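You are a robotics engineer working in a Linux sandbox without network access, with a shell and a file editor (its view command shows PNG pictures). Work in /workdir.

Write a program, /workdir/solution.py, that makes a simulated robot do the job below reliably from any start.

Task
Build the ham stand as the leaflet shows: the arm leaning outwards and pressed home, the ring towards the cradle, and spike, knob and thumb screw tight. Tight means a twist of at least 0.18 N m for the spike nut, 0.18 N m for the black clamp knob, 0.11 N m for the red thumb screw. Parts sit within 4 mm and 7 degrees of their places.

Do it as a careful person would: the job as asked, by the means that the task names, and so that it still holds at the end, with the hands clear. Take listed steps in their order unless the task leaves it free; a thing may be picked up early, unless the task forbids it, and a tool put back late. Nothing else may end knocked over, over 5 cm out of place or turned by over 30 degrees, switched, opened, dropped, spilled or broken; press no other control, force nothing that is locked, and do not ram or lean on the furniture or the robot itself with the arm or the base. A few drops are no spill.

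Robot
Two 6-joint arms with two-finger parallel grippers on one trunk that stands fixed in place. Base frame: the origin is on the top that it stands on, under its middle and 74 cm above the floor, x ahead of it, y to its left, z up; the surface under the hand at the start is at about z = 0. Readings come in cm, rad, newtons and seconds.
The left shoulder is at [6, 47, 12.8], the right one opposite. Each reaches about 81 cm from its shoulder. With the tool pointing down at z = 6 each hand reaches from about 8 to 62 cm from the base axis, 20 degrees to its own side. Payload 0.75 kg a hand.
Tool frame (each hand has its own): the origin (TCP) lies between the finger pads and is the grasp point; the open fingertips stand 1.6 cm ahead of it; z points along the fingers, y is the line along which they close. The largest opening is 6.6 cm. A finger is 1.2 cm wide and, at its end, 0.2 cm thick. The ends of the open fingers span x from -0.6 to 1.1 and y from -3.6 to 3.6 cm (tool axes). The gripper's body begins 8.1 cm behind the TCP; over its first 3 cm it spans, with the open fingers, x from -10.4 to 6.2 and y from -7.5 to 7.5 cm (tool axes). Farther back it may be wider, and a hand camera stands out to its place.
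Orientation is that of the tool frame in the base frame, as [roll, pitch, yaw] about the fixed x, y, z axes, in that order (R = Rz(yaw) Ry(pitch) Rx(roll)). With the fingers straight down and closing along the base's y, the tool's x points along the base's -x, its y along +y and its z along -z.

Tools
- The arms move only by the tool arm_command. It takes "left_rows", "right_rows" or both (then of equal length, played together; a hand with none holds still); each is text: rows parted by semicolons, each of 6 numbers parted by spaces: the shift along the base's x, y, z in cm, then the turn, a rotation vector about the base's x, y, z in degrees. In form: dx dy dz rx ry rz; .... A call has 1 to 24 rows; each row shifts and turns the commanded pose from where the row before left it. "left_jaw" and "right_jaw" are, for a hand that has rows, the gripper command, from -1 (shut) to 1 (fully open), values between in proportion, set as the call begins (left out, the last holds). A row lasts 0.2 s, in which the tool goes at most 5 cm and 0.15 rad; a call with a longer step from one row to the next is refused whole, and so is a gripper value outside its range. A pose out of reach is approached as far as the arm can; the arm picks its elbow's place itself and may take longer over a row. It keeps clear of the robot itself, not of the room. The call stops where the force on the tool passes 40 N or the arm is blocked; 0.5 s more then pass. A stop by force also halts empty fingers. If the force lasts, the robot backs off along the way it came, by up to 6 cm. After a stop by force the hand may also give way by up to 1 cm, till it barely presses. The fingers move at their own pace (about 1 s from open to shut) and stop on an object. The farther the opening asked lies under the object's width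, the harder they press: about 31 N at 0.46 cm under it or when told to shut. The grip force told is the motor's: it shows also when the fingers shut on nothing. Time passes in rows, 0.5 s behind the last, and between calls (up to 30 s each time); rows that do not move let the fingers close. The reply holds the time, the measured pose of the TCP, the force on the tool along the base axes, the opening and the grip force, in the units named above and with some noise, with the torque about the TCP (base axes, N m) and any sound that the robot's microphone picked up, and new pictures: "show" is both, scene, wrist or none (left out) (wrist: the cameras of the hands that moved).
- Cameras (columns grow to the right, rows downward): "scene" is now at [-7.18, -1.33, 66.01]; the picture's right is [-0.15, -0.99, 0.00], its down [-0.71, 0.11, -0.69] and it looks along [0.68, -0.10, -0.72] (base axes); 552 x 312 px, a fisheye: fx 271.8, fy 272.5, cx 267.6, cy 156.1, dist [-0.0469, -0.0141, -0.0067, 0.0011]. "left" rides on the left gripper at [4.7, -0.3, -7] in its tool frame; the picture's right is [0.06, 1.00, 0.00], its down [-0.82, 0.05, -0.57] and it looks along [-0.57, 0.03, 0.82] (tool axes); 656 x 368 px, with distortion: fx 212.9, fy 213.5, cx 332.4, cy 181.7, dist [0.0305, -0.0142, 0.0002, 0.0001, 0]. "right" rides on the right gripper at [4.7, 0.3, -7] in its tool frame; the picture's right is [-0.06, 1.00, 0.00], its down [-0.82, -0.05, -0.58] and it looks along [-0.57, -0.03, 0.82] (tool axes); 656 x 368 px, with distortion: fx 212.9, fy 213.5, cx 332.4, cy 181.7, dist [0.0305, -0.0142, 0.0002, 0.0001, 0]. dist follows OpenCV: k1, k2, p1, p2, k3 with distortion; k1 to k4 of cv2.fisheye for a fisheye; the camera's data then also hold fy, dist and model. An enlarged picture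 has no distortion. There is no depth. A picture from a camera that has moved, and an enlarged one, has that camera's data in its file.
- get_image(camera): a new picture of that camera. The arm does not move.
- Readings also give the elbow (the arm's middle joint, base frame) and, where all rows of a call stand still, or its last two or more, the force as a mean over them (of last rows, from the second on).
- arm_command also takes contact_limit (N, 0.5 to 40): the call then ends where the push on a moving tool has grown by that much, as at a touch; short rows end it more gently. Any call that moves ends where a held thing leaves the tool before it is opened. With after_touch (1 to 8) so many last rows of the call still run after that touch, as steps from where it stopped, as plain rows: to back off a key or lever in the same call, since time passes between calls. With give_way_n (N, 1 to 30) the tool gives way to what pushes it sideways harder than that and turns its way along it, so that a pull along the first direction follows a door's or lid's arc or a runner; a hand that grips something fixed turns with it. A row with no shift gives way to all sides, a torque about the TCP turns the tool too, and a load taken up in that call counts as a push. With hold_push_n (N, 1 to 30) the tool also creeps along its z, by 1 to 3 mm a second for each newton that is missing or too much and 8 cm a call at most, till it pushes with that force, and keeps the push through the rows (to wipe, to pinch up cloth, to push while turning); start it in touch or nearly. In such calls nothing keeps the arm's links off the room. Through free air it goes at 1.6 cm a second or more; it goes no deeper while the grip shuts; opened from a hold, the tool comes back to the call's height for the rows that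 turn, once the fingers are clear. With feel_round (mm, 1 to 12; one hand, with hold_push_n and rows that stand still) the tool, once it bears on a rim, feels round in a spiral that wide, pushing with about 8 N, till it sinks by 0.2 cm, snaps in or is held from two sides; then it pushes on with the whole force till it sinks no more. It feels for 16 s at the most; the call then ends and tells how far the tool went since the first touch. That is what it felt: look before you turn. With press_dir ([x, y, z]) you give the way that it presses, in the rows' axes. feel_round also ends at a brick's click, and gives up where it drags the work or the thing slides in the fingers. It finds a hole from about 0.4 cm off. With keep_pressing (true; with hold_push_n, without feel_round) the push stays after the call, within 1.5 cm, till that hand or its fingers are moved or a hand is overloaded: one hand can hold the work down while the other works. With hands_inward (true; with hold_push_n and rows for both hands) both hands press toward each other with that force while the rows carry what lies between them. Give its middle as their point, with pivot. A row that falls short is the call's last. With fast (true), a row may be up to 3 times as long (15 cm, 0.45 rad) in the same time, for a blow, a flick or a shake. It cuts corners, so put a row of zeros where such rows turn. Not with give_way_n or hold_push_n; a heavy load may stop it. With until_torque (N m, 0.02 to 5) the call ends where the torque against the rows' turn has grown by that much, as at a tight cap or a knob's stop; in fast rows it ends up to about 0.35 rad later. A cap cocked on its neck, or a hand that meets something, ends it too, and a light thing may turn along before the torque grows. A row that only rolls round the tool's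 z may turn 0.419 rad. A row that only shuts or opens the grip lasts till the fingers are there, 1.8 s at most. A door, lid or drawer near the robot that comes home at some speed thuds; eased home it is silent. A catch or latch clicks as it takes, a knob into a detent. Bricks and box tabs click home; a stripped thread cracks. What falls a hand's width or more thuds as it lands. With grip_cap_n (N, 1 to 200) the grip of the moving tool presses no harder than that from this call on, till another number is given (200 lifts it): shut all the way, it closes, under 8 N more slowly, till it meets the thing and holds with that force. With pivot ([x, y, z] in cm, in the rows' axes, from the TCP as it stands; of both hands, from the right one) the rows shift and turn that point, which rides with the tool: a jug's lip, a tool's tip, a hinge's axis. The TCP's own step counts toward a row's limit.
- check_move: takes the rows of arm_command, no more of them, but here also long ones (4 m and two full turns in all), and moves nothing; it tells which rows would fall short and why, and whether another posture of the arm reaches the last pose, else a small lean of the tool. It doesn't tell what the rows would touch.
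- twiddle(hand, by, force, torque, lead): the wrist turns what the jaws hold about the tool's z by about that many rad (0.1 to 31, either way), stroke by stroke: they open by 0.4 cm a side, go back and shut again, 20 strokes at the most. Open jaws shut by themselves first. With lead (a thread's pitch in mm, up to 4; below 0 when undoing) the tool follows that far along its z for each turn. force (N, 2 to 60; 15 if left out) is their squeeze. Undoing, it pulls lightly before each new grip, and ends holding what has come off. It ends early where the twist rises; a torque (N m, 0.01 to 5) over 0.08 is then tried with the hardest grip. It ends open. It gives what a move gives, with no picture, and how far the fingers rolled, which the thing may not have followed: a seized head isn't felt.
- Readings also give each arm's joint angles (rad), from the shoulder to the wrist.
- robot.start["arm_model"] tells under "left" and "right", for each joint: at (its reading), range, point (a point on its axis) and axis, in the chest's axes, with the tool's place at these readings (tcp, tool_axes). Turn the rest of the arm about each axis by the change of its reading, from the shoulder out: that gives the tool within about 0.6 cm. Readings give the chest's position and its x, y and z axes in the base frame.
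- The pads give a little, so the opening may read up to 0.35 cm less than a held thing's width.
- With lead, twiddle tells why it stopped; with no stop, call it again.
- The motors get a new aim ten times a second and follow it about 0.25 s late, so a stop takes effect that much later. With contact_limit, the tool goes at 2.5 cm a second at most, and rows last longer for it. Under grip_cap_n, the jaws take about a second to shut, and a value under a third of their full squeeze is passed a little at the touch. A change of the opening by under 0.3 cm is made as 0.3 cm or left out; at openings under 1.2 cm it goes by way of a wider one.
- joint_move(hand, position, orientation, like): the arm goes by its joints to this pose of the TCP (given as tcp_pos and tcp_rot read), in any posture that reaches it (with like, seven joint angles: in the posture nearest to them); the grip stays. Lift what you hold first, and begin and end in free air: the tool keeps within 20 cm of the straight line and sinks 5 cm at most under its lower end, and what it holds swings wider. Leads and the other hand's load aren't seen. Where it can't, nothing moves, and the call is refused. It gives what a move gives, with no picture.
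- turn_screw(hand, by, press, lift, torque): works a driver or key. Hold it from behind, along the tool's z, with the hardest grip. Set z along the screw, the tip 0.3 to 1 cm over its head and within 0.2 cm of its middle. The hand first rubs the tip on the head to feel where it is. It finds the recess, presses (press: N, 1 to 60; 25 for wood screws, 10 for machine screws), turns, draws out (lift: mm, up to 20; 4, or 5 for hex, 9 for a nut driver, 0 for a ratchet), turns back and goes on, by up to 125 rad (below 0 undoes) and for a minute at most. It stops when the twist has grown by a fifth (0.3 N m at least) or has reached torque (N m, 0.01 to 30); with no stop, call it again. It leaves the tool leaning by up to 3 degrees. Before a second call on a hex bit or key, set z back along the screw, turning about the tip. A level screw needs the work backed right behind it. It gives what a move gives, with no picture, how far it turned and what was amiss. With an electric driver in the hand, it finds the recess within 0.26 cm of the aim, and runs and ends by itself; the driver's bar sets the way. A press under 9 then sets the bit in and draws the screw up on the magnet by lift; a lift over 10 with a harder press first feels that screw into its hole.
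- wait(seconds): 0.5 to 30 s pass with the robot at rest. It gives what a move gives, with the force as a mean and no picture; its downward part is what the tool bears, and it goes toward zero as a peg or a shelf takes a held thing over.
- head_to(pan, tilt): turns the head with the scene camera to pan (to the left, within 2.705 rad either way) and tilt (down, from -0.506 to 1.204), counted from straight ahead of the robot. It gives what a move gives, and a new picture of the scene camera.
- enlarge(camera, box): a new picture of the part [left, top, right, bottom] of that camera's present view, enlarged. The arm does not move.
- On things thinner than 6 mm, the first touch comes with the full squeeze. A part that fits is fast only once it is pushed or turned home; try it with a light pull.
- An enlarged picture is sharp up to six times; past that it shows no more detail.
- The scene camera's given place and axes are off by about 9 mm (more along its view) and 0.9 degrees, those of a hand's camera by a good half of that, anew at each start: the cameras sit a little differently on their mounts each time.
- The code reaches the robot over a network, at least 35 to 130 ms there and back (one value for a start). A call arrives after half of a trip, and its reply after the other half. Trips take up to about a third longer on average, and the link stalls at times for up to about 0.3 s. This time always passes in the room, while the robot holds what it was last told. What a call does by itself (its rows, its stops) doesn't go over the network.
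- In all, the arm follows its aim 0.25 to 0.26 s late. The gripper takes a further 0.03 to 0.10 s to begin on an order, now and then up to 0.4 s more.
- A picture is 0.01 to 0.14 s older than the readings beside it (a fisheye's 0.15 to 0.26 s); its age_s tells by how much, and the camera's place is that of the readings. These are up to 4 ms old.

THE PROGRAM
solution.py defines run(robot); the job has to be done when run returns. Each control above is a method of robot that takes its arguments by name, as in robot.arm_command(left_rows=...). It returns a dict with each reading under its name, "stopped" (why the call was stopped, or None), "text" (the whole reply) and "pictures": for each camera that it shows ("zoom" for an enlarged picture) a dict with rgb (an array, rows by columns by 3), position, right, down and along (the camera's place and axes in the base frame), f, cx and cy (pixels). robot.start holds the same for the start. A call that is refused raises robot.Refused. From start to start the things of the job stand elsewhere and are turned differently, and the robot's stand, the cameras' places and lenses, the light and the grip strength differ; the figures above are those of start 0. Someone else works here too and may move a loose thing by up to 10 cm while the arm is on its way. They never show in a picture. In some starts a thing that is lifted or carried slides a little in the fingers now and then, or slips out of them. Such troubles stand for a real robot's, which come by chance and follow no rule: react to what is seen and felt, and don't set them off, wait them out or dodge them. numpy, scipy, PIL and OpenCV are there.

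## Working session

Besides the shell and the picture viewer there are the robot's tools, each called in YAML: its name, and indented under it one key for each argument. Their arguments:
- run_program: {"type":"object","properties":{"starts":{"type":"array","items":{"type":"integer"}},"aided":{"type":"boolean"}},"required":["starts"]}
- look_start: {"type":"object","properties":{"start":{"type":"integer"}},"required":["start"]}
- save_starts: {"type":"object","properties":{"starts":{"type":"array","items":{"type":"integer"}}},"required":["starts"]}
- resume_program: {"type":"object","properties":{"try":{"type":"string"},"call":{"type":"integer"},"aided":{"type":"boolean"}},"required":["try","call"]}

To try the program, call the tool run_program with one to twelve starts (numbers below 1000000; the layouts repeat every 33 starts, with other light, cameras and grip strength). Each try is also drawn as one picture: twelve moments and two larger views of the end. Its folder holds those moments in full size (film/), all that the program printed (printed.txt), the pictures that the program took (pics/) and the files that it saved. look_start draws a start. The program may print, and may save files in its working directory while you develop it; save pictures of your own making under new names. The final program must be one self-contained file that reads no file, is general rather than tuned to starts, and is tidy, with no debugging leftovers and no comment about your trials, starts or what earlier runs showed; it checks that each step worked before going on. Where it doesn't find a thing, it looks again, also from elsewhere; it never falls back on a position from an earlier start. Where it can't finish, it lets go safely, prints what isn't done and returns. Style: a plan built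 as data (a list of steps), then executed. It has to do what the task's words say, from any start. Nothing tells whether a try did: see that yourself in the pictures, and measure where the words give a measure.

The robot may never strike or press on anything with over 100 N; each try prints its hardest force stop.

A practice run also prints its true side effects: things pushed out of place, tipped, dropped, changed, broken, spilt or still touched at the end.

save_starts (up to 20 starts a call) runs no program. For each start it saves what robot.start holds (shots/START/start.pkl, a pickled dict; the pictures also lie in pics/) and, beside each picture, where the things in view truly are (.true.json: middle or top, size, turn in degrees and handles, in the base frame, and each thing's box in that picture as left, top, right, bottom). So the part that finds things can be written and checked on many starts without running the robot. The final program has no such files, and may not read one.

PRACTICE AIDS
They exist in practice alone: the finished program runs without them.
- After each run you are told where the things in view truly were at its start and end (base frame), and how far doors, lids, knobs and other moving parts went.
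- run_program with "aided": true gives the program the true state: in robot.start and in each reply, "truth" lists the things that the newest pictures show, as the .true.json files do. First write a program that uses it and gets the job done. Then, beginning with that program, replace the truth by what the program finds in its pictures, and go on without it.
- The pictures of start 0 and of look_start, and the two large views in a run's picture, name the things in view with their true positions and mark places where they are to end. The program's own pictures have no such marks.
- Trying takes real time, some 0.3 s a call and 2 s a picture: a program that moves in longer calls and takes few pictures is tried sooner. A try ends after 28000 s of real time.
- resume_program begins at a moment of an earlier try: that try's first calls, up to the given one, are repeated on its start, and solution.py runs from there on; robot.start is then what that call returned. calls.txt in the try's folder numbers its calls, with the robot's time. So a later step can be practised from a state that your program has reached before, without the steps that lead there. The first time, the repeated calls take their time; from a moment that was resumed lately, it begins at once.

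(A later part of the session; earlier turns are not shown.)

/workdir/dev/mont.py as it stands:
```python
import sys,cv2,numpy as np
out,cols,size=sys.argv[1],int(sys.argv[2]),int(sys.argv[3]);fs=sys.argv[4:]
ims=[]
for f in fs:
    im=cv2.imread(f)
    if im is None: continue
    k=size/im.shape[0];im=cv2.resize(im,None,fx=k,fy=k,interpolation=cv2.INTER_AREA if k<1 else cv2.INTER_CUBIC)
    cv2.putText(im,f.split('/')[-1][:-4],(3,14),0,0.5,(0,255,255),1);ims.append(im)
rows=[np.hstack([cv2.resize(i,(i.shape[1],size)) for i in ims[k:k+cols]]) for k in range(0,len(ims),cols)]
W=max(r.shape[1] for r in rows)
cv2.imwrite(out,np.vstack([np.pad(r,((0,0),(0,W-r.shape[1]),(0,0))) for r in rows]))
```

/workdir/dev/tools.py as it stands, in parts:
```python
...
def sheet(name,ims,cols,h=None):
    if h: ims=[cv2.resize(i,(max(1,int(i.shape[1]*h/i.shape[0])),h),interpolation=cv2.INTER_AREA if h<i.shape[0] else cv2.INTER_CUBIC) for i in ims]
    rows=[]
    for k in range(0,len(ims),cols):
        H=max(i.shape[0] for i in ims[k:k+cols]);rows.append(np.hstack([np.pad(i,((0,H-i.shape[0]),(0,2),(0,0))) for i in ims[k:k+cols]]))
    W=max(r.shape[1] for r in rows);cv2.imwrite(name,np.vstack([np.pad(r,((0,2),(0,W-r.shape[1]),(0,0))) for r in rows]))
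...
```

```bash
cd /workdir && cat dev/tools.py dev/lib0.py dev/shapefit.py
```

```text
import glob,pickle,sys,json,time
for f in sorted(glob.glob('/workdir/src/*.py')): exec(compile(open(f).read(),f,'exec'))
np.set_printoptions(precision=3, suppress=True, linewidth=200)
def draw(view,items,k=1,gamma=0.7,crop=None,blockers=()):
    im=(255*(view.rgb[...,::-1]/255.)**gamma).astype('uint8');im=cv2.resize(im,None,fx=k,fy=k,interpolation=cv2.INTER_CUBIC)
    allp=[]
    for i,(s,p) in enumerate(items):
        pts,_=view.outline(s,p,blockers,count=500);u=(view.project(apply(p,pts))+.5)*k-.5;allp.append(u)
        for a in u: cv2.circle(im,(int(round(a[0]*16)),int(round(a[1]*16))),10,[(255,255,0),(255,0,255),(0,255,255),(0,255,0)][i%4],-1,cv2.LINE_AA,4)
    if crop is not None and len(np.vstack(allp)):
        u=np.vstack(allp);lo=np.maximum(u.min(0)-crop,0).astype(int);hi=(u.max(0)+crop).astype(int);im=im[lo[1]:hi[1],lo[0]:hi[0]]
    return im
def sheet(name,ims,cols,h=None):
    if h: ims=[cv2.resize(i,(max(1,int(i.shape[1]*h/i.shape[0])),h),interpolation=cv2.INTER_AREA if h<i.shape[0] else cv2.INTER_CUBIC) for i in ims]
    rows=[]
    for k in range(0,len(ims),cols):
        H=max(i.shape[0] for i in ims[k:k+cols]);rows.append(np.hstack([np.pad(i,((0,H-i.shape[0]),(0,2),(0,0))) for i in ims[k:k+cols]]))
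    W=max(r.shape[1] for r in rows);cv2.imwrite(name,np.vstack([np.pad(r,((0,2),(0,W-r.shape[1]),(0,0))) for r in rows]))
def label(im,t,y=14):
    cv2.putText(im,t,(3,y),0,0.45,(0,0,0),3);cv2.putText(im,t,(3,y),0,0.45,(0,255,255),1);return im
def close(n,run='006_start0'): return View(pickle.load(open(f'/workdir/runs/{run}/{n}.pkl','rb'))[0])
def ortho(view,plane,x0,x1,y0,y1,k=60,gamma=.6):
    """picture rectified onto the xy plane of a pose, with a cm grid"""
    xs=np.arange(x0,x1,1/k);ys=np.arange(y1,y0,-1/k);g=np.stack(np.meshgrid(xs,ys),-1);P=apply(plane,np.dstack([g,0*g[...,0]]))
    im=(255*(view.sample(view.project(P),view.rgb)[...,::-1]/255.)**gamma).astype('uint8').copy()
    for x in range(int(np.ceil(x0)),int(x1)+1):
        for y in range(int(np.ceil(y0)),int(y1)+1): cv2.drawMarker(im,(int(round((x-x0)*k)),int(round((y1-y)*k))),(255,255,0),0,7)
        cv2.putText(im,str(x),(int((x-x0)*k)-4,12),0,.4,(0,255,255),1)
    for y in range(int(np.ceil(y0)),int(y1)+1): cv2.putText(im,str(y),(2,int((y1-y)*k)+4),0,.4,(0,255,255),1)
    return im
import numpy as np, cv2, pickle, time
from scipy.spatial.transform import Rotation as Rot
np.set_printoptions(precision=2, suppress=True, linewidth=200)
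def rpy(v): return Rot.from_euler('xyz', v).as_matrix()
def rv(v): return Rot.from_rotvec(v).as_matrix()
def logm(R): return Rot.from_matrix(R).as_rotvec()
def down(yaw, tilt=0):
    """tool down; yaw = direction of tool x (camera side), deg; tilt about tool y"""
    a=np.radians(yaw); x=np.array([np.cos(a),np.sin(a),0]); z=np.array([0,0,-1.]); y=np.cross(z,x)
    return np.c_[x,y,z]@rv([0,np.radians(tilt),0])
class Bot:
    def __init__(s, robot):
        s.r=robot; s.last=robot.start; s.log=[]
        s.cmd={h:s.pose(h) for h in('left','right')}
    def pose(s,h): return np.array(s.last[h+'_tcp_pos']), rpy(s.last[h+'_tcp_rot'])
    def call(s,name,**kw):
        r=getattr(s.r,name)(**kw)
        if 'left_tcp_pos' in r: s.last=r
        s.log.append((name,kw,r,{h:(p.copy(),R.copy()) for h,(p,R) in s.cmd.items()}))
        return r
    def go(s,h,p=None,R=None,step=3.0,astep=0.13,hold=0,jaw=None,**kw):
        p0,R0=s.cmd[h]
        p=p0 if p is None else np.array(p,float); R=R0 if R is None else R
        d=p-p0; w=logm(R@R0.T)
        n=int(max(1,np.ceil(np.linalg.norm(d)/step),np.ceil(np.linalg.norm(w)/astep)))
        rows=[np.r_[d/n,np.degrees(w)/n]]*n+[np.zeros(6)]*hold
        if jaw is not None: kw[h+'_jaw']=jaw
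        s.cmd[h]=(p,R)
        for i in range(0,len(rows),24):
            r=s.call('arm_command',**{h+'_rows':';'.join(' '.join('%.4f'%v for v in q) for q in rows[i:i+24])},**kw)
            if r['stopped']: print('STOP',r['stopped']); break
        return r
    def show(s,h,tag=''):
        p,R=s.pose(h);c,Rc=s.cmd[h]
        print(tag,'t%.1f'%s.last['clock'],'p',p,'err',p-c,'rot',np.degrees(logm(R@Rc.T)).round(1),'F',np.array(s.last[h+'_force']),'op',s.last[h+'_opening'],s.last[h+'_gripper_force'])
    def save(s,n='log.pkl'): pickle.dump(s.log,open(n,'wb'))
def proj(pic,P):
    P=np.atleast_2d(P)-pic['position']; X=P@np.c_[pic['right'],pic['down'],pic['along']]
    K=np.array([[pic['f'],0,pic['cx']],[0,pic.get('fy',pic['f']),pic['cy']],[0,0,1.]])
    if pic.get('model')=='fisheye': return cv2.fisheye.projectPoints(X[None],np.zeros(3),np.zeros(3),K,np.array(pic['dist']))[0][0]
    return cv2.projectPoints(X,np.zeros(3),np.zeros(3),K,np.array(pic.get('dist',np.zeros(5)),float))[0][:,0]
SIDE={'left':-1,'right':1}
def Rz(a): return rv([0,0,a])
def Ry(a): return rv([0,a,0])
L1=np.hypot(30,5.955);A1=np.arctan2(5.955,30)
def fk(h,q):
    s=SIDE[h];S=np.array([6,-47.*s,12.8]);P=Rz(s*q[0])
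    e=S+P@Ry(q[1]+A1)@[0,0,L1];F=P@Ry(q[1]+q[3]);w=e+F@[0,0,30.]
    R=F@Rz(s*q[4])@Ry(q[5])@Rz(s*q[6])
    return w+R@[0,0,20.],R
def ik(h,p,R):
    s=SIDE[h];w=p-20*R[:,2]-[6,-47*s,12.8];pan=np.arctan2(w[1],w[0]);r=np.hypot(w[0],w[1]);d=np.linalg.norm(w)
    c=(d*d-L1*L1-900)/(60*L1)
    if abs(c)>1: return None
    e=np.arccos(c);a=np.arctan2(r,w[2])-np.arctan2(30*np.sin(e),L1+30*np.cos(e))
    M=(Rz(pan)@Ry(a+e)).T@R
    return np.array([s*pan,a-A1,0,e+A1,s*np.arctan2(M[1,2],M[0,2]),np.arccos(np.clip(M[2,2],-1,1)),s*np.arctan2(M[2,1],-M[2,0])])
def zoom(b,cam,pic,P,half,name=None):
    u=proj(pic,P)[0]; w=half*pic['f']/np.linalg.norm(np.array(P)-pic['position'])
    H,W=pic['rgb'].shape[:2]
    box=[int(max(0,u[0]-w)),int(max(0,u[1]-w)),int(min(W,u[0]+w)),int(min(H,u[1]+w))]
    try: z=b.call('enlarge',camera=cam,box=box)['pictures']['zoom']
    except Exception as e: print('zoom refused',e,box); return None
    if name: cv2.imwrite(name+'.png',z['rgb'][...,::-1]); pickle.dump((z,b.last),open(name+'.pkl','wb'))
    return z
def truth(r): return {t['name'].split()[-1]:t for t in r['truth']}
def play(b,h,poses,**kw):
    rows=[];p0,R0=b.cmd[h]
    for p,R in poses:
        rows.append(np.r_[p-p0,np.degrees(logm(R@R0.T))]);p0,R0=p,R
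    b.cmd[h]=(p0,R0)
    for i in range(0,len(rows),24):
        r=b.call('arm_command',**{h+'_rows':';'.join(' '.join('%.4f'%v for v in q) for q in rows[i:i+24])},**kw)
        if r['stopped']: print('STOP',r['stopped']); break
    return r
def travel(b,h,p,R,**kw):
    q0=ik(h,*b.cmd[h]);q1=ik(h,np.array(p,float),R)
    n=1
    while True:
        P=[fk(h,q0+(q1-q0)*k/n) for k in range(n+1)]
        if all(np.linalg.norm(a[0]-c[0])<3.5 and np.linalg.norm(logm(a[1]@c[1].T))<0.14 for a,c in zip(P,P[1:])): break
        n+=1
    return play(b,h,P[1:],**kw)
def okq(q): return q is not None and abs(q[6])<3.0 and -1.75<q[1]<1.18 and .3<q[3]<3.05 and q[5]<2.15 and abs(q[4])<3
exec(open('/workdir/dev/tools.py').read())
import os
def cradle(p):
    s=loft([oblong(5,2*p['half'],0),oblong(5,2*p['half'],p['t']),oblong(p['hole'],p['hole'],p['t']),oblong(p['hole'],p['hole'],0)],True)
    w=block(5,p['L'],-p['tw'],0).moved(shift(0,p['y0'],p['z0'])@turn(X*p['a'])@shift(0,p['L']/2,0))
    return s+w+w.moved(turn(Z*np.pi))
def arm(p):
    s=loft([oblong(p['tl']-2*p['c'],p['tw']-2*p['c'],-p['th']),oblong(p['tl'],p['tw'],p['c']-p['th']),oblong(p['tl'],p['tw'],0)])
    r=[]
    for t in np.linspace(0,1,11):
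        lo=p['a0']*(1-t)+p['a1']*t+p['a2']*4*t*(1-t);hi=p['b0']*(1-t)+p['b1']*t+p['b2']*4*t*(1-t)
        r.append(oblong(hi-lo,p['w'],t*p['H'],(hi+lo)/2))
    top=17.2-p['th']
    return s+loft(r)+(block(p['n'],p['n'],p['H'],p['H']+p['nh'])+lathe([(.4,p['H']+p['nh']),(.4,top-.3),(.22,top)],16)).moved(shift(p['sx']))
def ring(p):
    s=loft([oblong(8.7,p['w'],0,p['cx']),oblong(8.7,p['w'],p['t'],p['cx']),oblong(p['hole'],p['hole'],p['t']),oblong(p['hole'],p['hole'],0)],True)
    b=lathe([(3.5,-p['b']),(3.5,p['b']),(p['ri'],p['b']),(p['ri'],-p['b'])],36,True).moved(shift(p['rx'],0,p['rz'])@turn(Y*np.pi/2))
    return s+b+lathe([(p['br'],p['rz']+3.3),(p['br'],p['top']),(p['ch'],p['top']),(p['hr'],p['top']-p['ch']+p['hr']),(p['hr'],p['rz']+3.3)],24,True).moved(shift(p['rx']))
def stud(p):
    return block(p['n'],p['n'],p['H'],p['s'])+lathe([(p['r'],p['s']),(p['r'],6.5-p['c']),(p['tip'],6.5)],20)
def socket(p):
    return loft([oblong(p['l'],p['w'],p['H']),oblong(p['l'],p['w'],p['top']),oblong(p['il']+2*p['c'],p['iw']+2*p['c'],p['top']),oblong(p['il'],p['iw'],p['top']-p['cz']),oblong(p['il'],p['iw'],p['H'])],True)
def base(p): return block(38,15,0,p['H'])+stud(p).moved(shift(p['x0']))+socket(p).moved(shift(p['x1']))
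def screw(p):
    c=p['c'];l=3.4;w=p['w'];z0=p['z0']
    def ro(l,w,z): return [(i*(l/2-a),j*(w/2-b),z) for i,j,o in((1,1,1),(-1,1,-1),(-1,-1,1),(1,-1,-1)) for a,b in [(0,c),(c,0)][::o]]
    return loft([ro(l-c,w-c,z0),ro(l,w,z0+c),ro(l,w,p['top']-c),ro(l-c,w-c,p['top'])])+lathe([(p['cr'],p['z1']),(p['cr'],z0)],24)+lathe([(p['tip'],0),(p['r'],p['tc']),(p['r'],p['z1'])],16)
M={
'dish':(lambda p:lathe([(p['r0'],0),(5.45,p['h']),(p['ri'],p['h']),(p['rj'],p['t']),(p['r'],p['t']),(p['r'],0)],48,True),dict(h=1.9,ri=5.1,rj=4.8,r0=5.1,t=.3,r=.78)),
'spacer':(lambda p:lathe([(2.1,0),(2.1,p['h']),(p['c'],p['h']),(p['r'],p['h']-p['c']+p['r']),(p['r'],0)],36,True),dict(h=2.0,c=.87,r=.76)),
'washer':(lambda p:lathe([(1.35,0),(1.35,p['h']),(p['c'],p['h']),(p['r'],p['h']-p['c']+p['r']),(p['r'],0)],36,True),dict(h=.9,c=.55,r=.45)),
'knob':(lambda p:lathe([(p['r0'],0),(p['r1'],p['z1']),(1.7,p['z2']),(1.7,p['z3']),(p['r4'],p['z4']),(p['r5'],p['h'])]),dict(r0=1.5,r1=1.6,z1=.9,z2=1.5,z3=2.1,r4=1.5,z4=2.55,r5=1.1,h=2.8)),
'nut':(lambda p:lathe([(p['c'],0),(1.28,0),(1.28,p['h']),(p['r'],p['h']),(p['tip'],p['top']),(0.001,p['top']),(0.001,1),(.4,1),(.4,.15)],24,True),dict(c=.55,h=1.6,r=.9,tip=.08,top=4.0)),
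'cradle':(cradle,dict(half=2.4,t=.5,hole=1.06,L=5.,tw=.4,y0=2.35,z0=.5,a=.8)),
'arm':(arm,dict(tl=2.9,tw=2.3,th=2.0,c=.2,a0=-1.9,a1=.9,a2=-.3,b0=1.9,b1=4.5,b2=-.9,w=3.4,H=12.6,n=1.,nh=.5,sx=2.7)),
'ring':(ring,dict(w=3.,cx=-2.75,t=.6,hole=1.1,b=1.,ri=3.1,rx=-5.6,rz=4.0,br=.95,top=8.6,ch=.55,hr=.4)),
'screw':(screw,dict(c=.2,w=1.2,z0=2.5,top=4.,cr=.85,z1=1.8,tip=.22,r=.4,tc=.3)),
'holder':(lambda p:block(12,7,0,2.4)+loft([oblong(p['a']+.01,p['a']+.01,2.401,p['x0']),oblong(p['a'],p['a'],2.401,p['x0']),oblong(p['a'],p['a'],2.39,p['x0'])],True)+loft([oblong(p['b']+.01,p['b']+.01,2.401,p['x1']),oblong(p['b'],p['b'],2.401,p['x1']),oblong(p['b'],p['b'],2.39,p['x1'])],True),dict(a=2.9,b=.95,x0=-2.5,x1=4.2)),
'base':(base,dict(H=2.,n=1.,s=4.9,r=.4,c=.3,tip=.22,x0=-11.,x1=13.5,l=4.4,w=3.8,top=4.2,il=3.,iw=2.4,cz=.25)|{'c':.25}),
}
def data(n):
    out=[]
    for run,s in(('006_start0',0),('008_start31',31)):
        T={t['name'].split()[-1]:t for t in json.load(open(f'/workdir/shots/{s}/pics/000_scene.true.json'))['things']}
        for nm in([n] if n!='base' else['stud','socket']):
          for f in sorted(glob.glob(f'/workdir/runs/{run}/{nm}?.pkl')):
            if n=='knob' and s==0: continue
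            o=pickle.load(open(f,'rb'));t=T.get(n) or o[2]
            out.append((View(o[0]),t,f))
    return out
def init(n,S,v,t):
    c=np.array(t['centre']);y=t['yaw']*DEG
    if t['tilt']>45:
        G=[pose(c,rot(Z*y)@rot(X*s*t['tilt']*DEG))@shift(*-S.centre) for s in(1,-1)]
        if n=='nut': G=[pose(c,rot(Z*a)@rot(X*np.pi/2))@shift(*-S.centre) for a in np.arange(0,6.28,.15)]
    else: G=[pose(c,rot(Z*y))@shift(*-S.centre)]
    e=v.eye
    G=[shift(*e)@turn(w*DEG)@shift(*-e)@g for g in G for w in ([v.camera[:3,2]*a for a in(-4,0,4)] if n!='nut' else [0*Z])]
    best=[fit(S,g,spread(.8,4*DEG),[v],reach=8) for g in seek(S,G,v,2.5,keep=2)]
    return max(best,key=lambda b:b[2])
def run(n,fixed=(),iters=8,**over):
    fn,p=M[n];p=dict(p,**over);S=fn(p);D=data(n);P=[]
    for v,t,f in D:
        q,c,s=init(n,S,v,t);P.append(q)
    keys=[k for k in p if k not in fixed]
    for it,width in enumerate(np.geomspace(6,1.,iters).tolist()+[1.]*4):
        S=fn(p);Sd=[fn(dict(p,**{k:p[k]+1e-4})) for k in keys];nk=len(keys);N=nk+6*len(D)
        A=np.diag([1/.2**2]*nk+([1/.5**2]*3+[1/.05**2]*3)*len(D));bb=np.zeros(N);sup=[]
        for i,(v,t,f) in enumerate(D):
            pts,al=v.outline(S,P[i],count=700)
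            if len(pts)<10: sup.append(0);continue
            E=S.edges;d=E[:,1]-E[:,0];sh=np.clip(np.einsum('pek,ek->pe',pts[:,None]-E[None,:,0],d)/np.sum(d*d,1),0,1)
            idx=np.linalg.norm(E[None,:,0]+sh[...,None]*d-pts[:,None],axis=2).argmin(1);sh=sh[np.arange(len(pts)),idx][:,None]
            px,nr=v.across(P[i],pts,al);off,cl=v.edges_near(px,nr,int(2.5*width)+1)
            w=cl*np.exp(-.5*(off/width)**2);sup.append((cl*(abs(off)<1.5)).max(1).mean());w/=w.sum(1,keepdims=True)+.2
            W=apply(P[i],pts);sl=np.stack([np.sum((v.project(W+.01*a)-px)*nr,1)/.01 for a in np.eye(3)],1)
            J=np.zeros((len(pts),N));J[:,nk+6*i:nk+6*i+6]=np.c_[sl,np.cross(W-P[i][:3,3],sl)]
            for j,s2 in enumerate(Sd):
                if len(s2.edges)!=len(E): continue
                dp=(s2.edges[idx,0]*(1-sh)+s2.edges[idx,1]*sh-pts)/1e-4@P[i][:3,:3].T;J[:,j]=np.sum(dp*sl,1)
            A+=.25/width**2*(J.T*w.sum(1))@J;bb+=.25/width**2*J.T@(w*off).sum(1)
        x=np.linalg.solve(A,bb)
        for j,k in enumerate(keys): p[k]+=x[j]
        P=[nudge(q,x[nk+6*i:nk+6*i+6]) for i,q in enumerate(P)]
    print(n,{k:round(float(v),3) for k,v in p.items()},np.round(sup,2));S=fn(p)
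    pickle.dump((p,P),open(f'/workdir/tmp/fit_{n}.pkl','wb'))
    return [label(draw(v,[(S,q)],1,crop=12),os.path.basename(f)[:-4]) for (v,t,f),q in zip(D,P)]
if __name__=='__main__':
    ims=[]
    for n in sys.argv[1:]: r=run(n);ims+=r[:1]+r[1::2][:4]
    sheet('/workdir/tmp/a.png',ims,7,270)
```

View /workdir/start0/pics/000_scene.png

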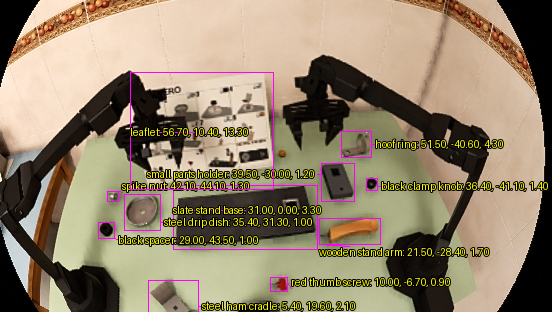

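```bash
cd /workdir && cat dev/lay.py dev/cal2.py dev/e6.py dev/e7.py dev/m3.py dev/m4.py; ls runs runs/006_start0 tmp; python dev/lay.py | head -50
```

```text
import json,pickle,numpy as np
from collections import defaultdict
T=defaultdict(dict)
for s in range(33):
    for c in ['scene','left','right']:
        for t in json.load(open(f'shots/{s}/pics/000_{c}.true.json'))['things']:
            T[s][t['name']]=t
L=np.array([6,47]);R=np.array([6,-47])
if __name__=='__main__':
  for s in range(33):
    b=T[s]['slate stand base'];c=np.array(b['centre'][:2]);a=np.radians(b['yaw']);u=np.array([np.cos(a),np.sin(a)])
    st=c-12*u;so=c+14*u
    d=lambda p:'%2.0f/%2.0f'%(np.linalg.norm(p-L),np.linalg.norm(p-R))
    print('%2d'%s,'yaw%5.0f'%b['yaw'],'stud',st.round().astype(int),d(st),'sock',so.round().astype(int),d(so),'|',' '.join(n.split()[-1][:4]+' '+d(np.array(t['centre'][:2])) for n,t in sorted(T[s].items(),key=lambda x:x[0].split()[-1]) if n not in('slate stand base','leaflet')))
  for n in T[0]:
    P=np.array([T[s][n]['centre'] for s in range(33) if n in T[s]])
    print(n,P.min(0),P.max(0),{tuple(T[s][n]['size'])+(T[s][n]['tilt'],) for s in range(33) if n in T[s]})
exec(open('/workdir/dev/tools.py').read())
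sys.path.insert(0,'/workdir/dev');import lib0
from scipy.optimize import least_squares
O=pickle.load(open('tmp/cal1.pkl','rb'));J=[0,1,3,4,5,6]
def F(h,q): return pose(*lib0.fk(h,q))
for f in sorted({o[0] for o in O}):
  for h in('left','right'):
    D=[o for o in O if o[0]==f and o[1]==h and o[6]>.68]
    if len(D)<8: continue
    for name,use in(('q+mount',list(range(12))),('+base',list(range(17))),('+flex',list(range(20)))):
        def res(y,raw=False):
            x=np.zeros(20);x[use]=y;R=[]
            for _,_,T,told,cam,q,s,c,cmd in D:
                q=lib0.ik(h,T[:3,3],T[:3,:3]);dq=np.zeros(7);dq[J]=x[:6]*DEG
                a1=q[1]+.196;a2=q[1]+q[3];tz=T[:3,2];pan=lib0.SIDE[h]*q[0];rad=np.array([np.cos(pan),np.sin(pan),0])
                dq[1]+=x[17]*DEG*(np.sin(a1)+.6*np.sin(a2)+.2*tz@rad);dq[3]+=x[18]*DEG*(np.sin(a2)+.3*tz@rad);dq[5]+=x[19]*DEG*(tz@rad)
                P=F(h,q+dq)@pose(x[6:9],rot(x[9:12]*DEG))@inv(T)@told
                S=shift(6,-47*lib0.SIDE[h],12.8);P=S@pose(x[12:15],rot(np.r_[x[15:17],0]*DEG))@inv(S)@P
                g=gap(cam@inv(told)@T,P@inv(told)@T);R.append(np.r_[g[:3],g[3:]/DEG])
            R=np.array(R)
            return R if raw else np.r_[(R/[.1,.1,.1,.3,.3,.3]).ravel(),y/5]
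        r=least_squares(res,np.zeros(len(use)),loss='cauchy');R=res(r.x,True)
        print(f[5:16],h,len(D),name,'mad',np.median(abs(R),0).round(2),r.x.round(1))
D=pickle.load(open('runs/010_start2/survey.pkl','rb'));v=View(D['raw'])
sheet('tmp/a.png',[ortho(v,shift(z=0)@np.diag([10,10,10,1]),-3,9,-10,9,30,1),ortho(v,shift(z=-74)@np.diag([10,10,10,1]),-5,10,-16,3,30,1)],2)
def run(robot):
    b=Bot(robot); D={}
    for h in('left','right'):
        s=SIDE[h];a=np.radians(-65*s)
        travel(b,h,[6+25*np.cos(a),-47*s+25*np.sin(a),25],down(np.degrees(a)+180))
    r=b.call('head_to',pan=0,tilt=1.05);pic=r['pictures']['scene'];T=truth(r);D['raw']=pic;D['truth']=T;D['reply']=r['text']
    D['tiles']=[]
    for y in(-48,-16,16,48):
        u=proj(pic,np.array([[x,y+dy,0.] for x in(2,66) for dy in(-14,14)]))
        lo=u.min(0);hi=u.max(0)
        D['tiles'].append(b.call('enlarge',camera='scene',box=[int(max(0,lo[0])),int(max(0,lo[1])),int(min(552,hi[0])),int(min(312,hi[1]))])['pictures']['zoom'])
    D['zoom']={}
    for n,t in T.items():
        if n!='leaflet': D['zoom'][n]=zoom(b,'scene',pic,t['centre'],max(11,max(t['size'])*.6+2))
    D['wrist']=[]
    if CAL:
        rng=np.random.default_rng(0);c=np.array(T['base']['centre'])
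        for h in('left','right'):
            s=SIDE[h];home=b.cmd[h];n=0
            while n<18:
                p=np.r_[c[:2]+rng.uniform(-20,20,2),rng.uniform(13,30)];pan=np.degrees(np.arctan2(p[1]+47*s,p[0]-6))
                R=down(rng.uniform(0,360));R=rv(np.r_[rng.normal(0,.35 if n%2 else 0,2),0])@R;q=ik(h,p,R)
                if not okq(q) or not okq(ik(h,p*[1,1,0]+[0,0,max(20,p[2])],R)) or q[5]<.4 or p[0]>40 or p[0]<18 or R[2,2]>-.7: continue
                e=p+R@[4.7,0,-7];X=(c-e)@R;d=X@[-.57,0,.82]
                if d<12 or abs(X[1]/d)>.5 or not -.4<X@[-.82,0,-.57]/d<0.05: continue
                b.go(h,b.cmd[h][0]*[1,1,0]+[0,0,max(20,b.cmd[h][0][2])])
                travel(b,h,p*[1,1,0]+[0,0,max(20,p[2])],R);r=b.go(h,p,hold=2,show='wrist');D['wrist'].append((h,r,b.cmd[h]));n+=1
            b.go(h,b.cmd[h][0]*[1,1,0]+[0,0,max(20,b.cmd[h][0][2])]);travel(b,h,*home)
    pickle.dump(D,open('survey.pkl','wb'))
def run(robot):
    b=Bot(robot); D=[]
    for h in('right','left'):
        s=SIDE[h]
        travel(b,h,[19,-6*s+3,7],down(180-20*s,15))
        for j in(1,.3,-.3,-.85):
            r=b.go(h,jaw=j,hold=6,show='wrist')
            z=b.call('enlarge',camera=h,box=[200,90,470,260])['pictures']['zoom'];D.append((h,r,z));print(h,j,r[h+'_opening'])
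        b.go(h,jaw=1,hold=5)
        b.go(h,[19,-6*s+3,20]);travel(b,h,[30,-30*s,22],down(180))
    pickle.dump(D,open('fing.pkl','wb'))
    h='right'
    if abs(truth(robot.start)['base']['centre'][0]-36)+abs(truth(robot.start)['base']['centre'][1]+5)>.1: return
    for yaw,tilt in ((180,0),(180,-45),(180,-55),(180,-65),(180,-75),(8,45),(8,55),(8,65),(8,75)):
        p=np.array([15,6,14.]);R=down(80+yaw,tilt)
        q=ik(h,p,R)
        if abs(q[4])>1.6: print('flip',q)
        b.go(h,p,R) if abs(tilt)>45 else (b.go(h,p,down(80+(180 if b.cmd[h][1][1,0]<0 else 8))) if tilt else 0,travel(b,h,p,R))
        b.go(h,[p[0],p[1],9])
        r=b.go(h,[p[0],p[1],-0.5],step=0.5,contact_limit=15); b.show(h,'tilt %d'%tilt);print(r[h+'_joint angles'])
        b.cmd[h]=(np.r_[p[:2],b.pose(h)[0][2]],R); b.go(h,p)
exec(open('/workdir/dev/tools.py').read())
D=pickle.load(open('runs/011_start4/fing.pkl','rb'))
g=lambda p:(255*(p['rgb'][...,::-1]/255.)**.45).astype('uint8')
sheet('tmp/a.png',[g(D[0][1]['pictures']['right']),g(D[0][2]),g(D[2][1]['pictures']['right']),g(D[2][2])],2)
exec(open('/workdir/dev/tools.py').read())
sys.path.insert(0,'/workdir/dev');import lib0
from scipy.optimize import least_squares
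def toolview(h,r,p):
    v=View(p);T=pose(r[h+'_tcp_pos'],lib0.rpy(r[h+'_tcp_rot']));v.camera=inv(T)@v.told;return v
D=pickle.load(open('runs/011_start4/fing.pkl','rb'))
v=toolview('right',D[0][1],D[0][1]['pictures']['right']);print(v.camera)
for n,a,b in [('tipnear',(408,133),(361,135)),('tipfar',(405,150),(361,153)),('concave',(513,177),(414,181)),('farend',(487,341),(411,341)),('window apex',(423,163),(372,166)),('cyltop',(565,173),(443,179)),('cylend',(632,235),(478,243)),('cylbase',(622,262),(472,268))]:
    r=least_squares(lambda p:np.r_[v.project(p+[0,3.3,0])-a,v.project(p+[0,1.15,0])-b],[0,0,0.]);print(n,r.x,r.fun.round(1))
for n,b,ref in[('cyl outer base',(612,262),None),('outer edge',(482,172),None)]: pass
runs:
003_start11
004_start0
005_start0
006_start0
007_start0
008_start31
010_start0
010_start14
010_start2
010_start8
011_start25
011_start31
011_start4

runs/006_start0:
arm0.pkl
arm0.png
arm1.pkl
arm1.png
arm2.pkl
arm2.png
arm3.pkl
arm3.png
calls.txt
cradle0.pkl
cradle0.png
cradle1.pkl
cradle1.png
cradle2.pkl
cradle2.png
cradle3.pkl
cradle3.png
dish0.pkl
dish0.png
dish1.pkl
dish1.png
dish2.pkl
dish2.png
dish3.pkl
dish3.png
film
film.png
holder0.pkl
holder0.png
holder1.pkl
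holder1.png
holder2.pkl
holder2.png
holder3.pkl
holder3.png
knob0.pkl
knob0.png
knob1.pkl
knob1.png
knob2.pkl
knob2.png
knob3.pkl
knob3.png
log.pkl
nut0.pkl
nut0.png
nut1.pkl
nut1.png
nut2.pkl
nut2.png
nut3.pkl
nut3.png
pics
printed.txt
ring1.pkl
ring1.png
ring2.pkl
ring2.png
ring3.pkl
ring3.png
screw0.pkl
screw0.png
screw1.pkl
screw1.png
screw2.pkl
screw2.png
screw3.pkl
screw3.png
socket0.pkl
socket0.png
socket1.pkl
socket1.png
socket2.pkl
socket2.png
socket3.pkl
socket3.png
solution.py
spacer0.pkl
spacer0.png
spacer1.pkl
spacer1.png
spacer2.pkl
spacer2.png
spacer3.pkl
spacer3.png
stud1.pkl
stud1.png
stud2.pkl
stud2.png
stud3.pkl
stud3.png
washer1.pkl
washer1.png

tmp:
a.png
b.png
cal1.pkl
fit_arm.pkl
fit_base.pkl
fit_cradle.pkl
fit_dish.pkl
fit_holder.pkl
fit_knob.pkl
fit_nut.pkl
fit_ring.pkl
fit_screw.pkl
fit_spacer.pkl
fit_washer.pkl
l.png
m0.png
m1.png
m2.png
tab.txt
 0 yaw  -90 stud [31 12] 43/64 sock [ 31 -14] 66/41 | arm 77/24 crad 27/67 dish 33/84 hold 84/38 knob 93/31 nut 36/98 ring 99/46 scre 54/40 spac 23/93 wash 78/57
 1 yaw  -90 stud [36 -3] 58/53 sock [ 36 -29] 82/35 | arm 112/24 crad 63/34 dish 41/69 hold 100/39 knob 72/24 nut 64/63 ring 90/16 scre 104/56 spac 52/87 wash 81/23
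 2 yaw   98 stud [36 -7] 62/50 sock [33 19] 39/71 | arm 70/24 crad 29/102 dish 46/92 hold 79/40 knob 47/49 nut 29/65 ring 92/25 scre 75/29 spac 33/87 wash 55/40
 3 yaw   96 stud [ 45 -16] 74/50 sock [42 10] 52/67 | arm 101/41 crad 34/60 dish 45/85 hold 91/40 knob 57/50 nut 33/67 ring 72/28 scre 95/14 spac 16/86 wash 62/41
 4 yaw  -90 stud [36  7] 50/62 sock [ 36 -19] 72/41 | arm 106/34 crad 26/79 dish 41/80 hold 89/41 knob 64/31 nut 54/86 ring 86/23 scre 96/33 spac 55/101 wash 94/54
 5 yaw  -85 stud [34  1] 54/55 sock [ 36 -25] 78/37 | arm 69/28 crad 49/47 dish 36/78 hold 93/34 knob 91/16 nut 29/91 ring 107/25 scre 103/33 spac 52/81 wash 108/39
 6 yaw   93 stud [27 -4] 55/48 sock [26 22] 32/72 | arm 80/43 crad 19/88 dish 51/80 hold 91/40 knob 81/25 nut 49/92 ring 70/32 scre 93/28 spac 58/61 wash 91/17
 7 yaw  -90 stud [36 -3] 58/53 sock [ 36 -29] 82/35 | arm 110/29 crad 28/68 dish 40/68 hold 100/39 knob 82/53 nut 54/77 ring 79/19 scre 111/43 spac 44/93 wash 100/21
 8 yaw  -90 stud [26 12] 40/62 sock [ 26 -14] 64/39 | arm 66/49 crad 28/67 dish 32/82 hold 82/33 knob 89/44 nut 45/85 ring 97/16 scre 81/45 spac 26/95 wash 72/24
 9 yaw  -91 stud [34 19] 40/72 sock [34 -7] 61/49 | arm 91/34 crad 18/82 dish 39/57 hold 79/40 knob 85/23 nut 27/106 ring 65/32 scre 76/19 spac 28/67 wash 80/60
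10 yaw  143 stud [35 -2] 57/54 sock [14 14] 34/61 | arm 86/17 crad 21/82 dish 38/96 hold 82/44 knob 89/38 nut 28/85 ring 70/30 scre 67/40 spac 24/97 wash 97/42
11 yaw  -90 stud [36 -3] 58/53 sock [ 36 -29] 82/35 | arm 94/24 crad 32/63 dish 50/72 hold 100/39 knob 112/41 nut 44/68 ring 73/25 scre 106/28 spac 50/46 wash 103/14
12 yaw   32 stud [17 -6] 54/43 sock [39  8] 51/64 | arm 79/49 crad 20/75 dish 22/98 hold 86/42 knob 76/39 nut 43/78 ring 97/32 scre 81/17 spac 34/72 wash 79/28
13 yaw  -90 stud [31  7] 47/60 sock [ 31 -19] 71/38 | arm 71/53 crad 53/41 dish 43/78 hold 89/36 knob 79/23 nut 29/70 ring 77/18 scre 98/14 spac 28/88 wash 84/42
14 yaw  -25 stud [18 -1] 49/48 sock [ 41 -12] 69/50 | arm 109/40 crad 34/69 dish 50/75 hold 91/40 knob 76/33 nut 38/95 ring 75/24 scre 83/45 spac 18/80 wash 82/33
15 yaw  -90 stud [36  7] 50/62 sock [ 36 -19] 72/41 | arm 79/17 crad 27/69 dish 51/82 hold 91/40 knob 90/25 nut 23/84 ring 64/32 scre 99/31 spac 47/53 wash 69/61
16 yaw   78 stud [22 -4] 54/45 sock [27 21] 33/71 | arm 74/45 crad 49/109 dish 52/95 hold 82/44 knob 58/60 nut 38/93 ring 70/31 scre 66/57 spac 54/73 wash 85/20
17 yaw    0 stud [19 -2] 51/47 sock [45 -2] 63/59 | arm 89/31 crad 24/88 dish 56/93 hold 82/44 knob 88/18 nut 43/94 ring 70/30 scre 88/41 spac 35/90 wash 93/42
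18 yaw  -90 stud [36 12] 46/66 sock [ 36 -14] 68/45 | arm 75/54 crad 27/97 dish 53/94 hold 86/42 knob 77/28 nut 56/107 ring 91/22 scre 93/36 spac 37/58 wash 99/55
19 yaw   79 stud [33 -9] 62/47 sock [38 17] 44/72 | arm 90/35 crad 30/65 dish 49/98 hold 79/40 knob 70/30 nut 26/76 ring 70/24 scre 55/41 spac 15/92 wash 96/22
20 yaw  -90 stud [26 17] 36/67 sock [26 -9] 59/43 | arm 79/46 crad 19/84 dish 45/93 hold 77/36 knob 52/43 nut 27/103 ring 79/17 scre 67/49 spac 29/91 wash 61/55
21 yaw  -10 stud [15 -7] 55/41 sock [ 41 -12] 69/50 | arm 96/27 crad 33/62 dish 37/91 hold 93/34 knob 77/26 nut 24/73 ring 100/48 scre 85/42 spac 41/73 wash 107/16
22 yaw  -33 stud [20 11] 38/60 sock [41 -3] 61/56 | arm 98/38 crad 20/81 dish 49/97 hold 82/44 knob 88/25 nut 35/102 ring 70/28 scre 73/37 spac 24/98 wash 89/17
23 yaw -165 stud [39 -1] 58/56 sock [14 -8] 56/40 | arm 110/37 crad 34/68 dish 46/83 hold 91/40 knob 86/29 nut 36/80 ring 86/19 scre 77/32 spac 35/89 wash 104/30
24 yaw  -90 stud [26 17] 36/67 sock [26 -9] 59/43 | arm 54/62 crad 29/65 dish 37/107 hold 77/36 knob 64/50 nut 25/85 ring 76/20 scre 89/37 spac 16/81 wash 66/30
25 yaw  -90 stud [36  7] 50/62 sock [ 36 -19] 72/41 | arm 81/30 crad 28/69 dish 54/93 hold 91/40 knob 96/31 nut 63/69 ring 109/41 scre 83/14 spac 34/71 wash 101/52
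26 yaw  145 stud [ 36 -19] 72/41 sock [15 -4] 52/44 | arm 104/51 crad 36/62 dish 57/91 hold 100/39 knob 81/17 nut 48/74 ring 87/27 scre 89/37 spac 29/74 wash 115/35
27 yaw   26 stud [ 17 -11] 60/37 sock [41  0] 59/58 | arm 104/29 crad 26/71 dish 36/73 hold 91/40 knob 108/52 nut 57/77 ring 78/29 scre 88/29 spac 35/85 wash 100/29
28 yaw  -95 stud [22  9] 41/59 sock [ 20 -17] 65/34 | arm 66/56 crad 25/77 dish 44/76 hold 91/40 knob 81/29 nut 34/89 ring 93/22 scre 83/52 spac 45/97 wash 106/34
29 yaw  -90 stud [26 17] 36/67 sock [26 -9] 59/43 | arm 79/25 crad 43/84 dish 35/103 hold 77/36 knob 72/44 nut 28/88 ring 90/46 scre 80/22 spac 15/81 wash 48/48
30 yaw    0 stud [ 20 -12] 61/37 sock [ 46 -12] 71/53 | arm 61/63 crad 47/54 dish 56/93 hold 86/42 knob 78/23 nut 31/76 ring 79/31 scre 94/38 spac 33/86 wash 99/29
31 yaw  -90 stud [36 17] 42/71 sock [36 -9] 64/48 | arm 88/39 crad 19/82 dish 43/94 hold 82/44 knob 81/29 nut 54/75 ring 59/41 scre 77/49 spac 32/68 wash 68/59
32 yaw  -90 stud [36 17] 42/71 sock [36 -9] 64/48 | arm 89/61 crad 37/60 dish 19/79 hold 82/44 knob 76/22 nut 21/90 ring 75/31 scre 93/48 spac 32/106 wash 52/49
slate stand base [ 21.3 -15.    3.3] [43.6  8.1  3.3] {(38.0, 15.0, 6.5, 0)}
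steel drip dish [16.   8.9  1. ] [59.5 53.6  1. ] {(10.9, 10.9, 1.9, 0)}
black spacer [ 7.1 -1.6  1. ] [60.3 54.2  1. ] {(4.2, 4.2, 2.0, 0)}
steel ham cradle [  0.5 -15.1   2.1] [55.  50.5  2.1] {(5.0, 12.4, 4.2, 0)}
hoof ring [  8.4 -57.8   4.3] [54.  -9.6  4.3] {(8.7, 7.0, 8.6, 0)}
thick brass washer [ 12.1 -64.2   0.5] [59.9 -0.1  0.5] {(2.7, 2.7, 0.9, 0)}
spike nut [ 7.  -0.3  1.3] [61.6 55.5  1.3] {(2.6, 2.6, 4.0, 90)}
wooden stand arm [  8.1 -64.    1.7] [61.5  5.1  2.1] {(6.4, 3.4, 17.2, 90), (6.4, 3.4, 17.2, 80)}
black clamp knob [ 11.9 -58.2   1.4] [58.1  1.1  1.4] {(3.4, 3.4, 2.8, 0)}
red thumb screw [ 10.  -56.    0.9] [61.7 -5.6  0.9] {(3.4, 1.7, 4.0, 102)}
small parts holder [ 34.5 -45.    1.2] [ 44.8 -25.    1.2] {(12.0, 7.0, 2.4, 0)}
leaflet [ 55.2 -21.9  13.3] [67.  16.3 13.3] {(42.0, 19.3, 26.5, 0)}
```

```bash
cd /workdir && python dev/mont.py tmp/a.png 6 260 runs/006_start0/{arm1,cradle1,dish1,holder1,knob1,nut1,ring1,screw1,socket1,spacer1,stud1,washer1}.png; python dev/mont.py tmp/b.png 6 260 runs/008_start31/{arm2,cradle2,dish2,holder2,knob2,nut2,ring2,screw2,socket2,spacer2,stud2,washer2}.png; cat > /tmp/f.py <<'E'
exec(open('/workdir/dev/tools.py').read())
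D=pickle.load(open('runs/011_start4/fing.pkl','rb'))
g=lambda p:(255*(p['rgb'][...,::-1]/255.)**.45).astype('uint8')
sheet('tmp/m0.png',[g(D[0][1]['pictures']['right']),g(D[0][2]),g(D[2][1]['pictures']['right']),g(D[2][2])],2)
E
python /tmp/f.py; ls runs/008_start31 | head -30
```

```text
arm1.pkl
arm1.png
arm2.pkl
arm2.png
arm3.pkl
arm3.png
arm5.pkl
arm5.png
calls.txt
cradle0.pkl
cradle0.png
cradle1.pkl
cradle1.png
cradle2.pkl
cradle2.png
cradle3.pkl
cradle3.png
cradle4.pkl
cradle4.png
cradle5.pkl
cradle5.png
film
film.png
knob0.pkl
knob0.png
knob1.pkl
knob1.png
knob2.pkl
knob2.png
knob3.pkl[ WARN:0@0.021] global loadsave.cpp:275 findDecoder imread_('runs/008_start31/dish2.png'): can't open/read file: check file path/integrity
[ WARN:0@0.021] global loadsave.cpp:275 findDecoder imread_('runs/008_start31/holder2.png'): can't open/read file: check file path/integrity
[ WARN:0@0.027] global loadsave.cpp:275 findDecoder imread_('runs/008_start31/nut2.png'): can't open/read file: check file path/integrity
[ WARN:0@0.046] global loadsave.cpp:275 findDecoder imread_('runs/008_start31/spacer2.png'): can't open/read file: check file path/integrity
[ WARN:0@0.051] global loadsave.cpp:275 findDecoder imread_('runs/008_start31/washer2.png'): can't open/read file: check file path/integrity
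```

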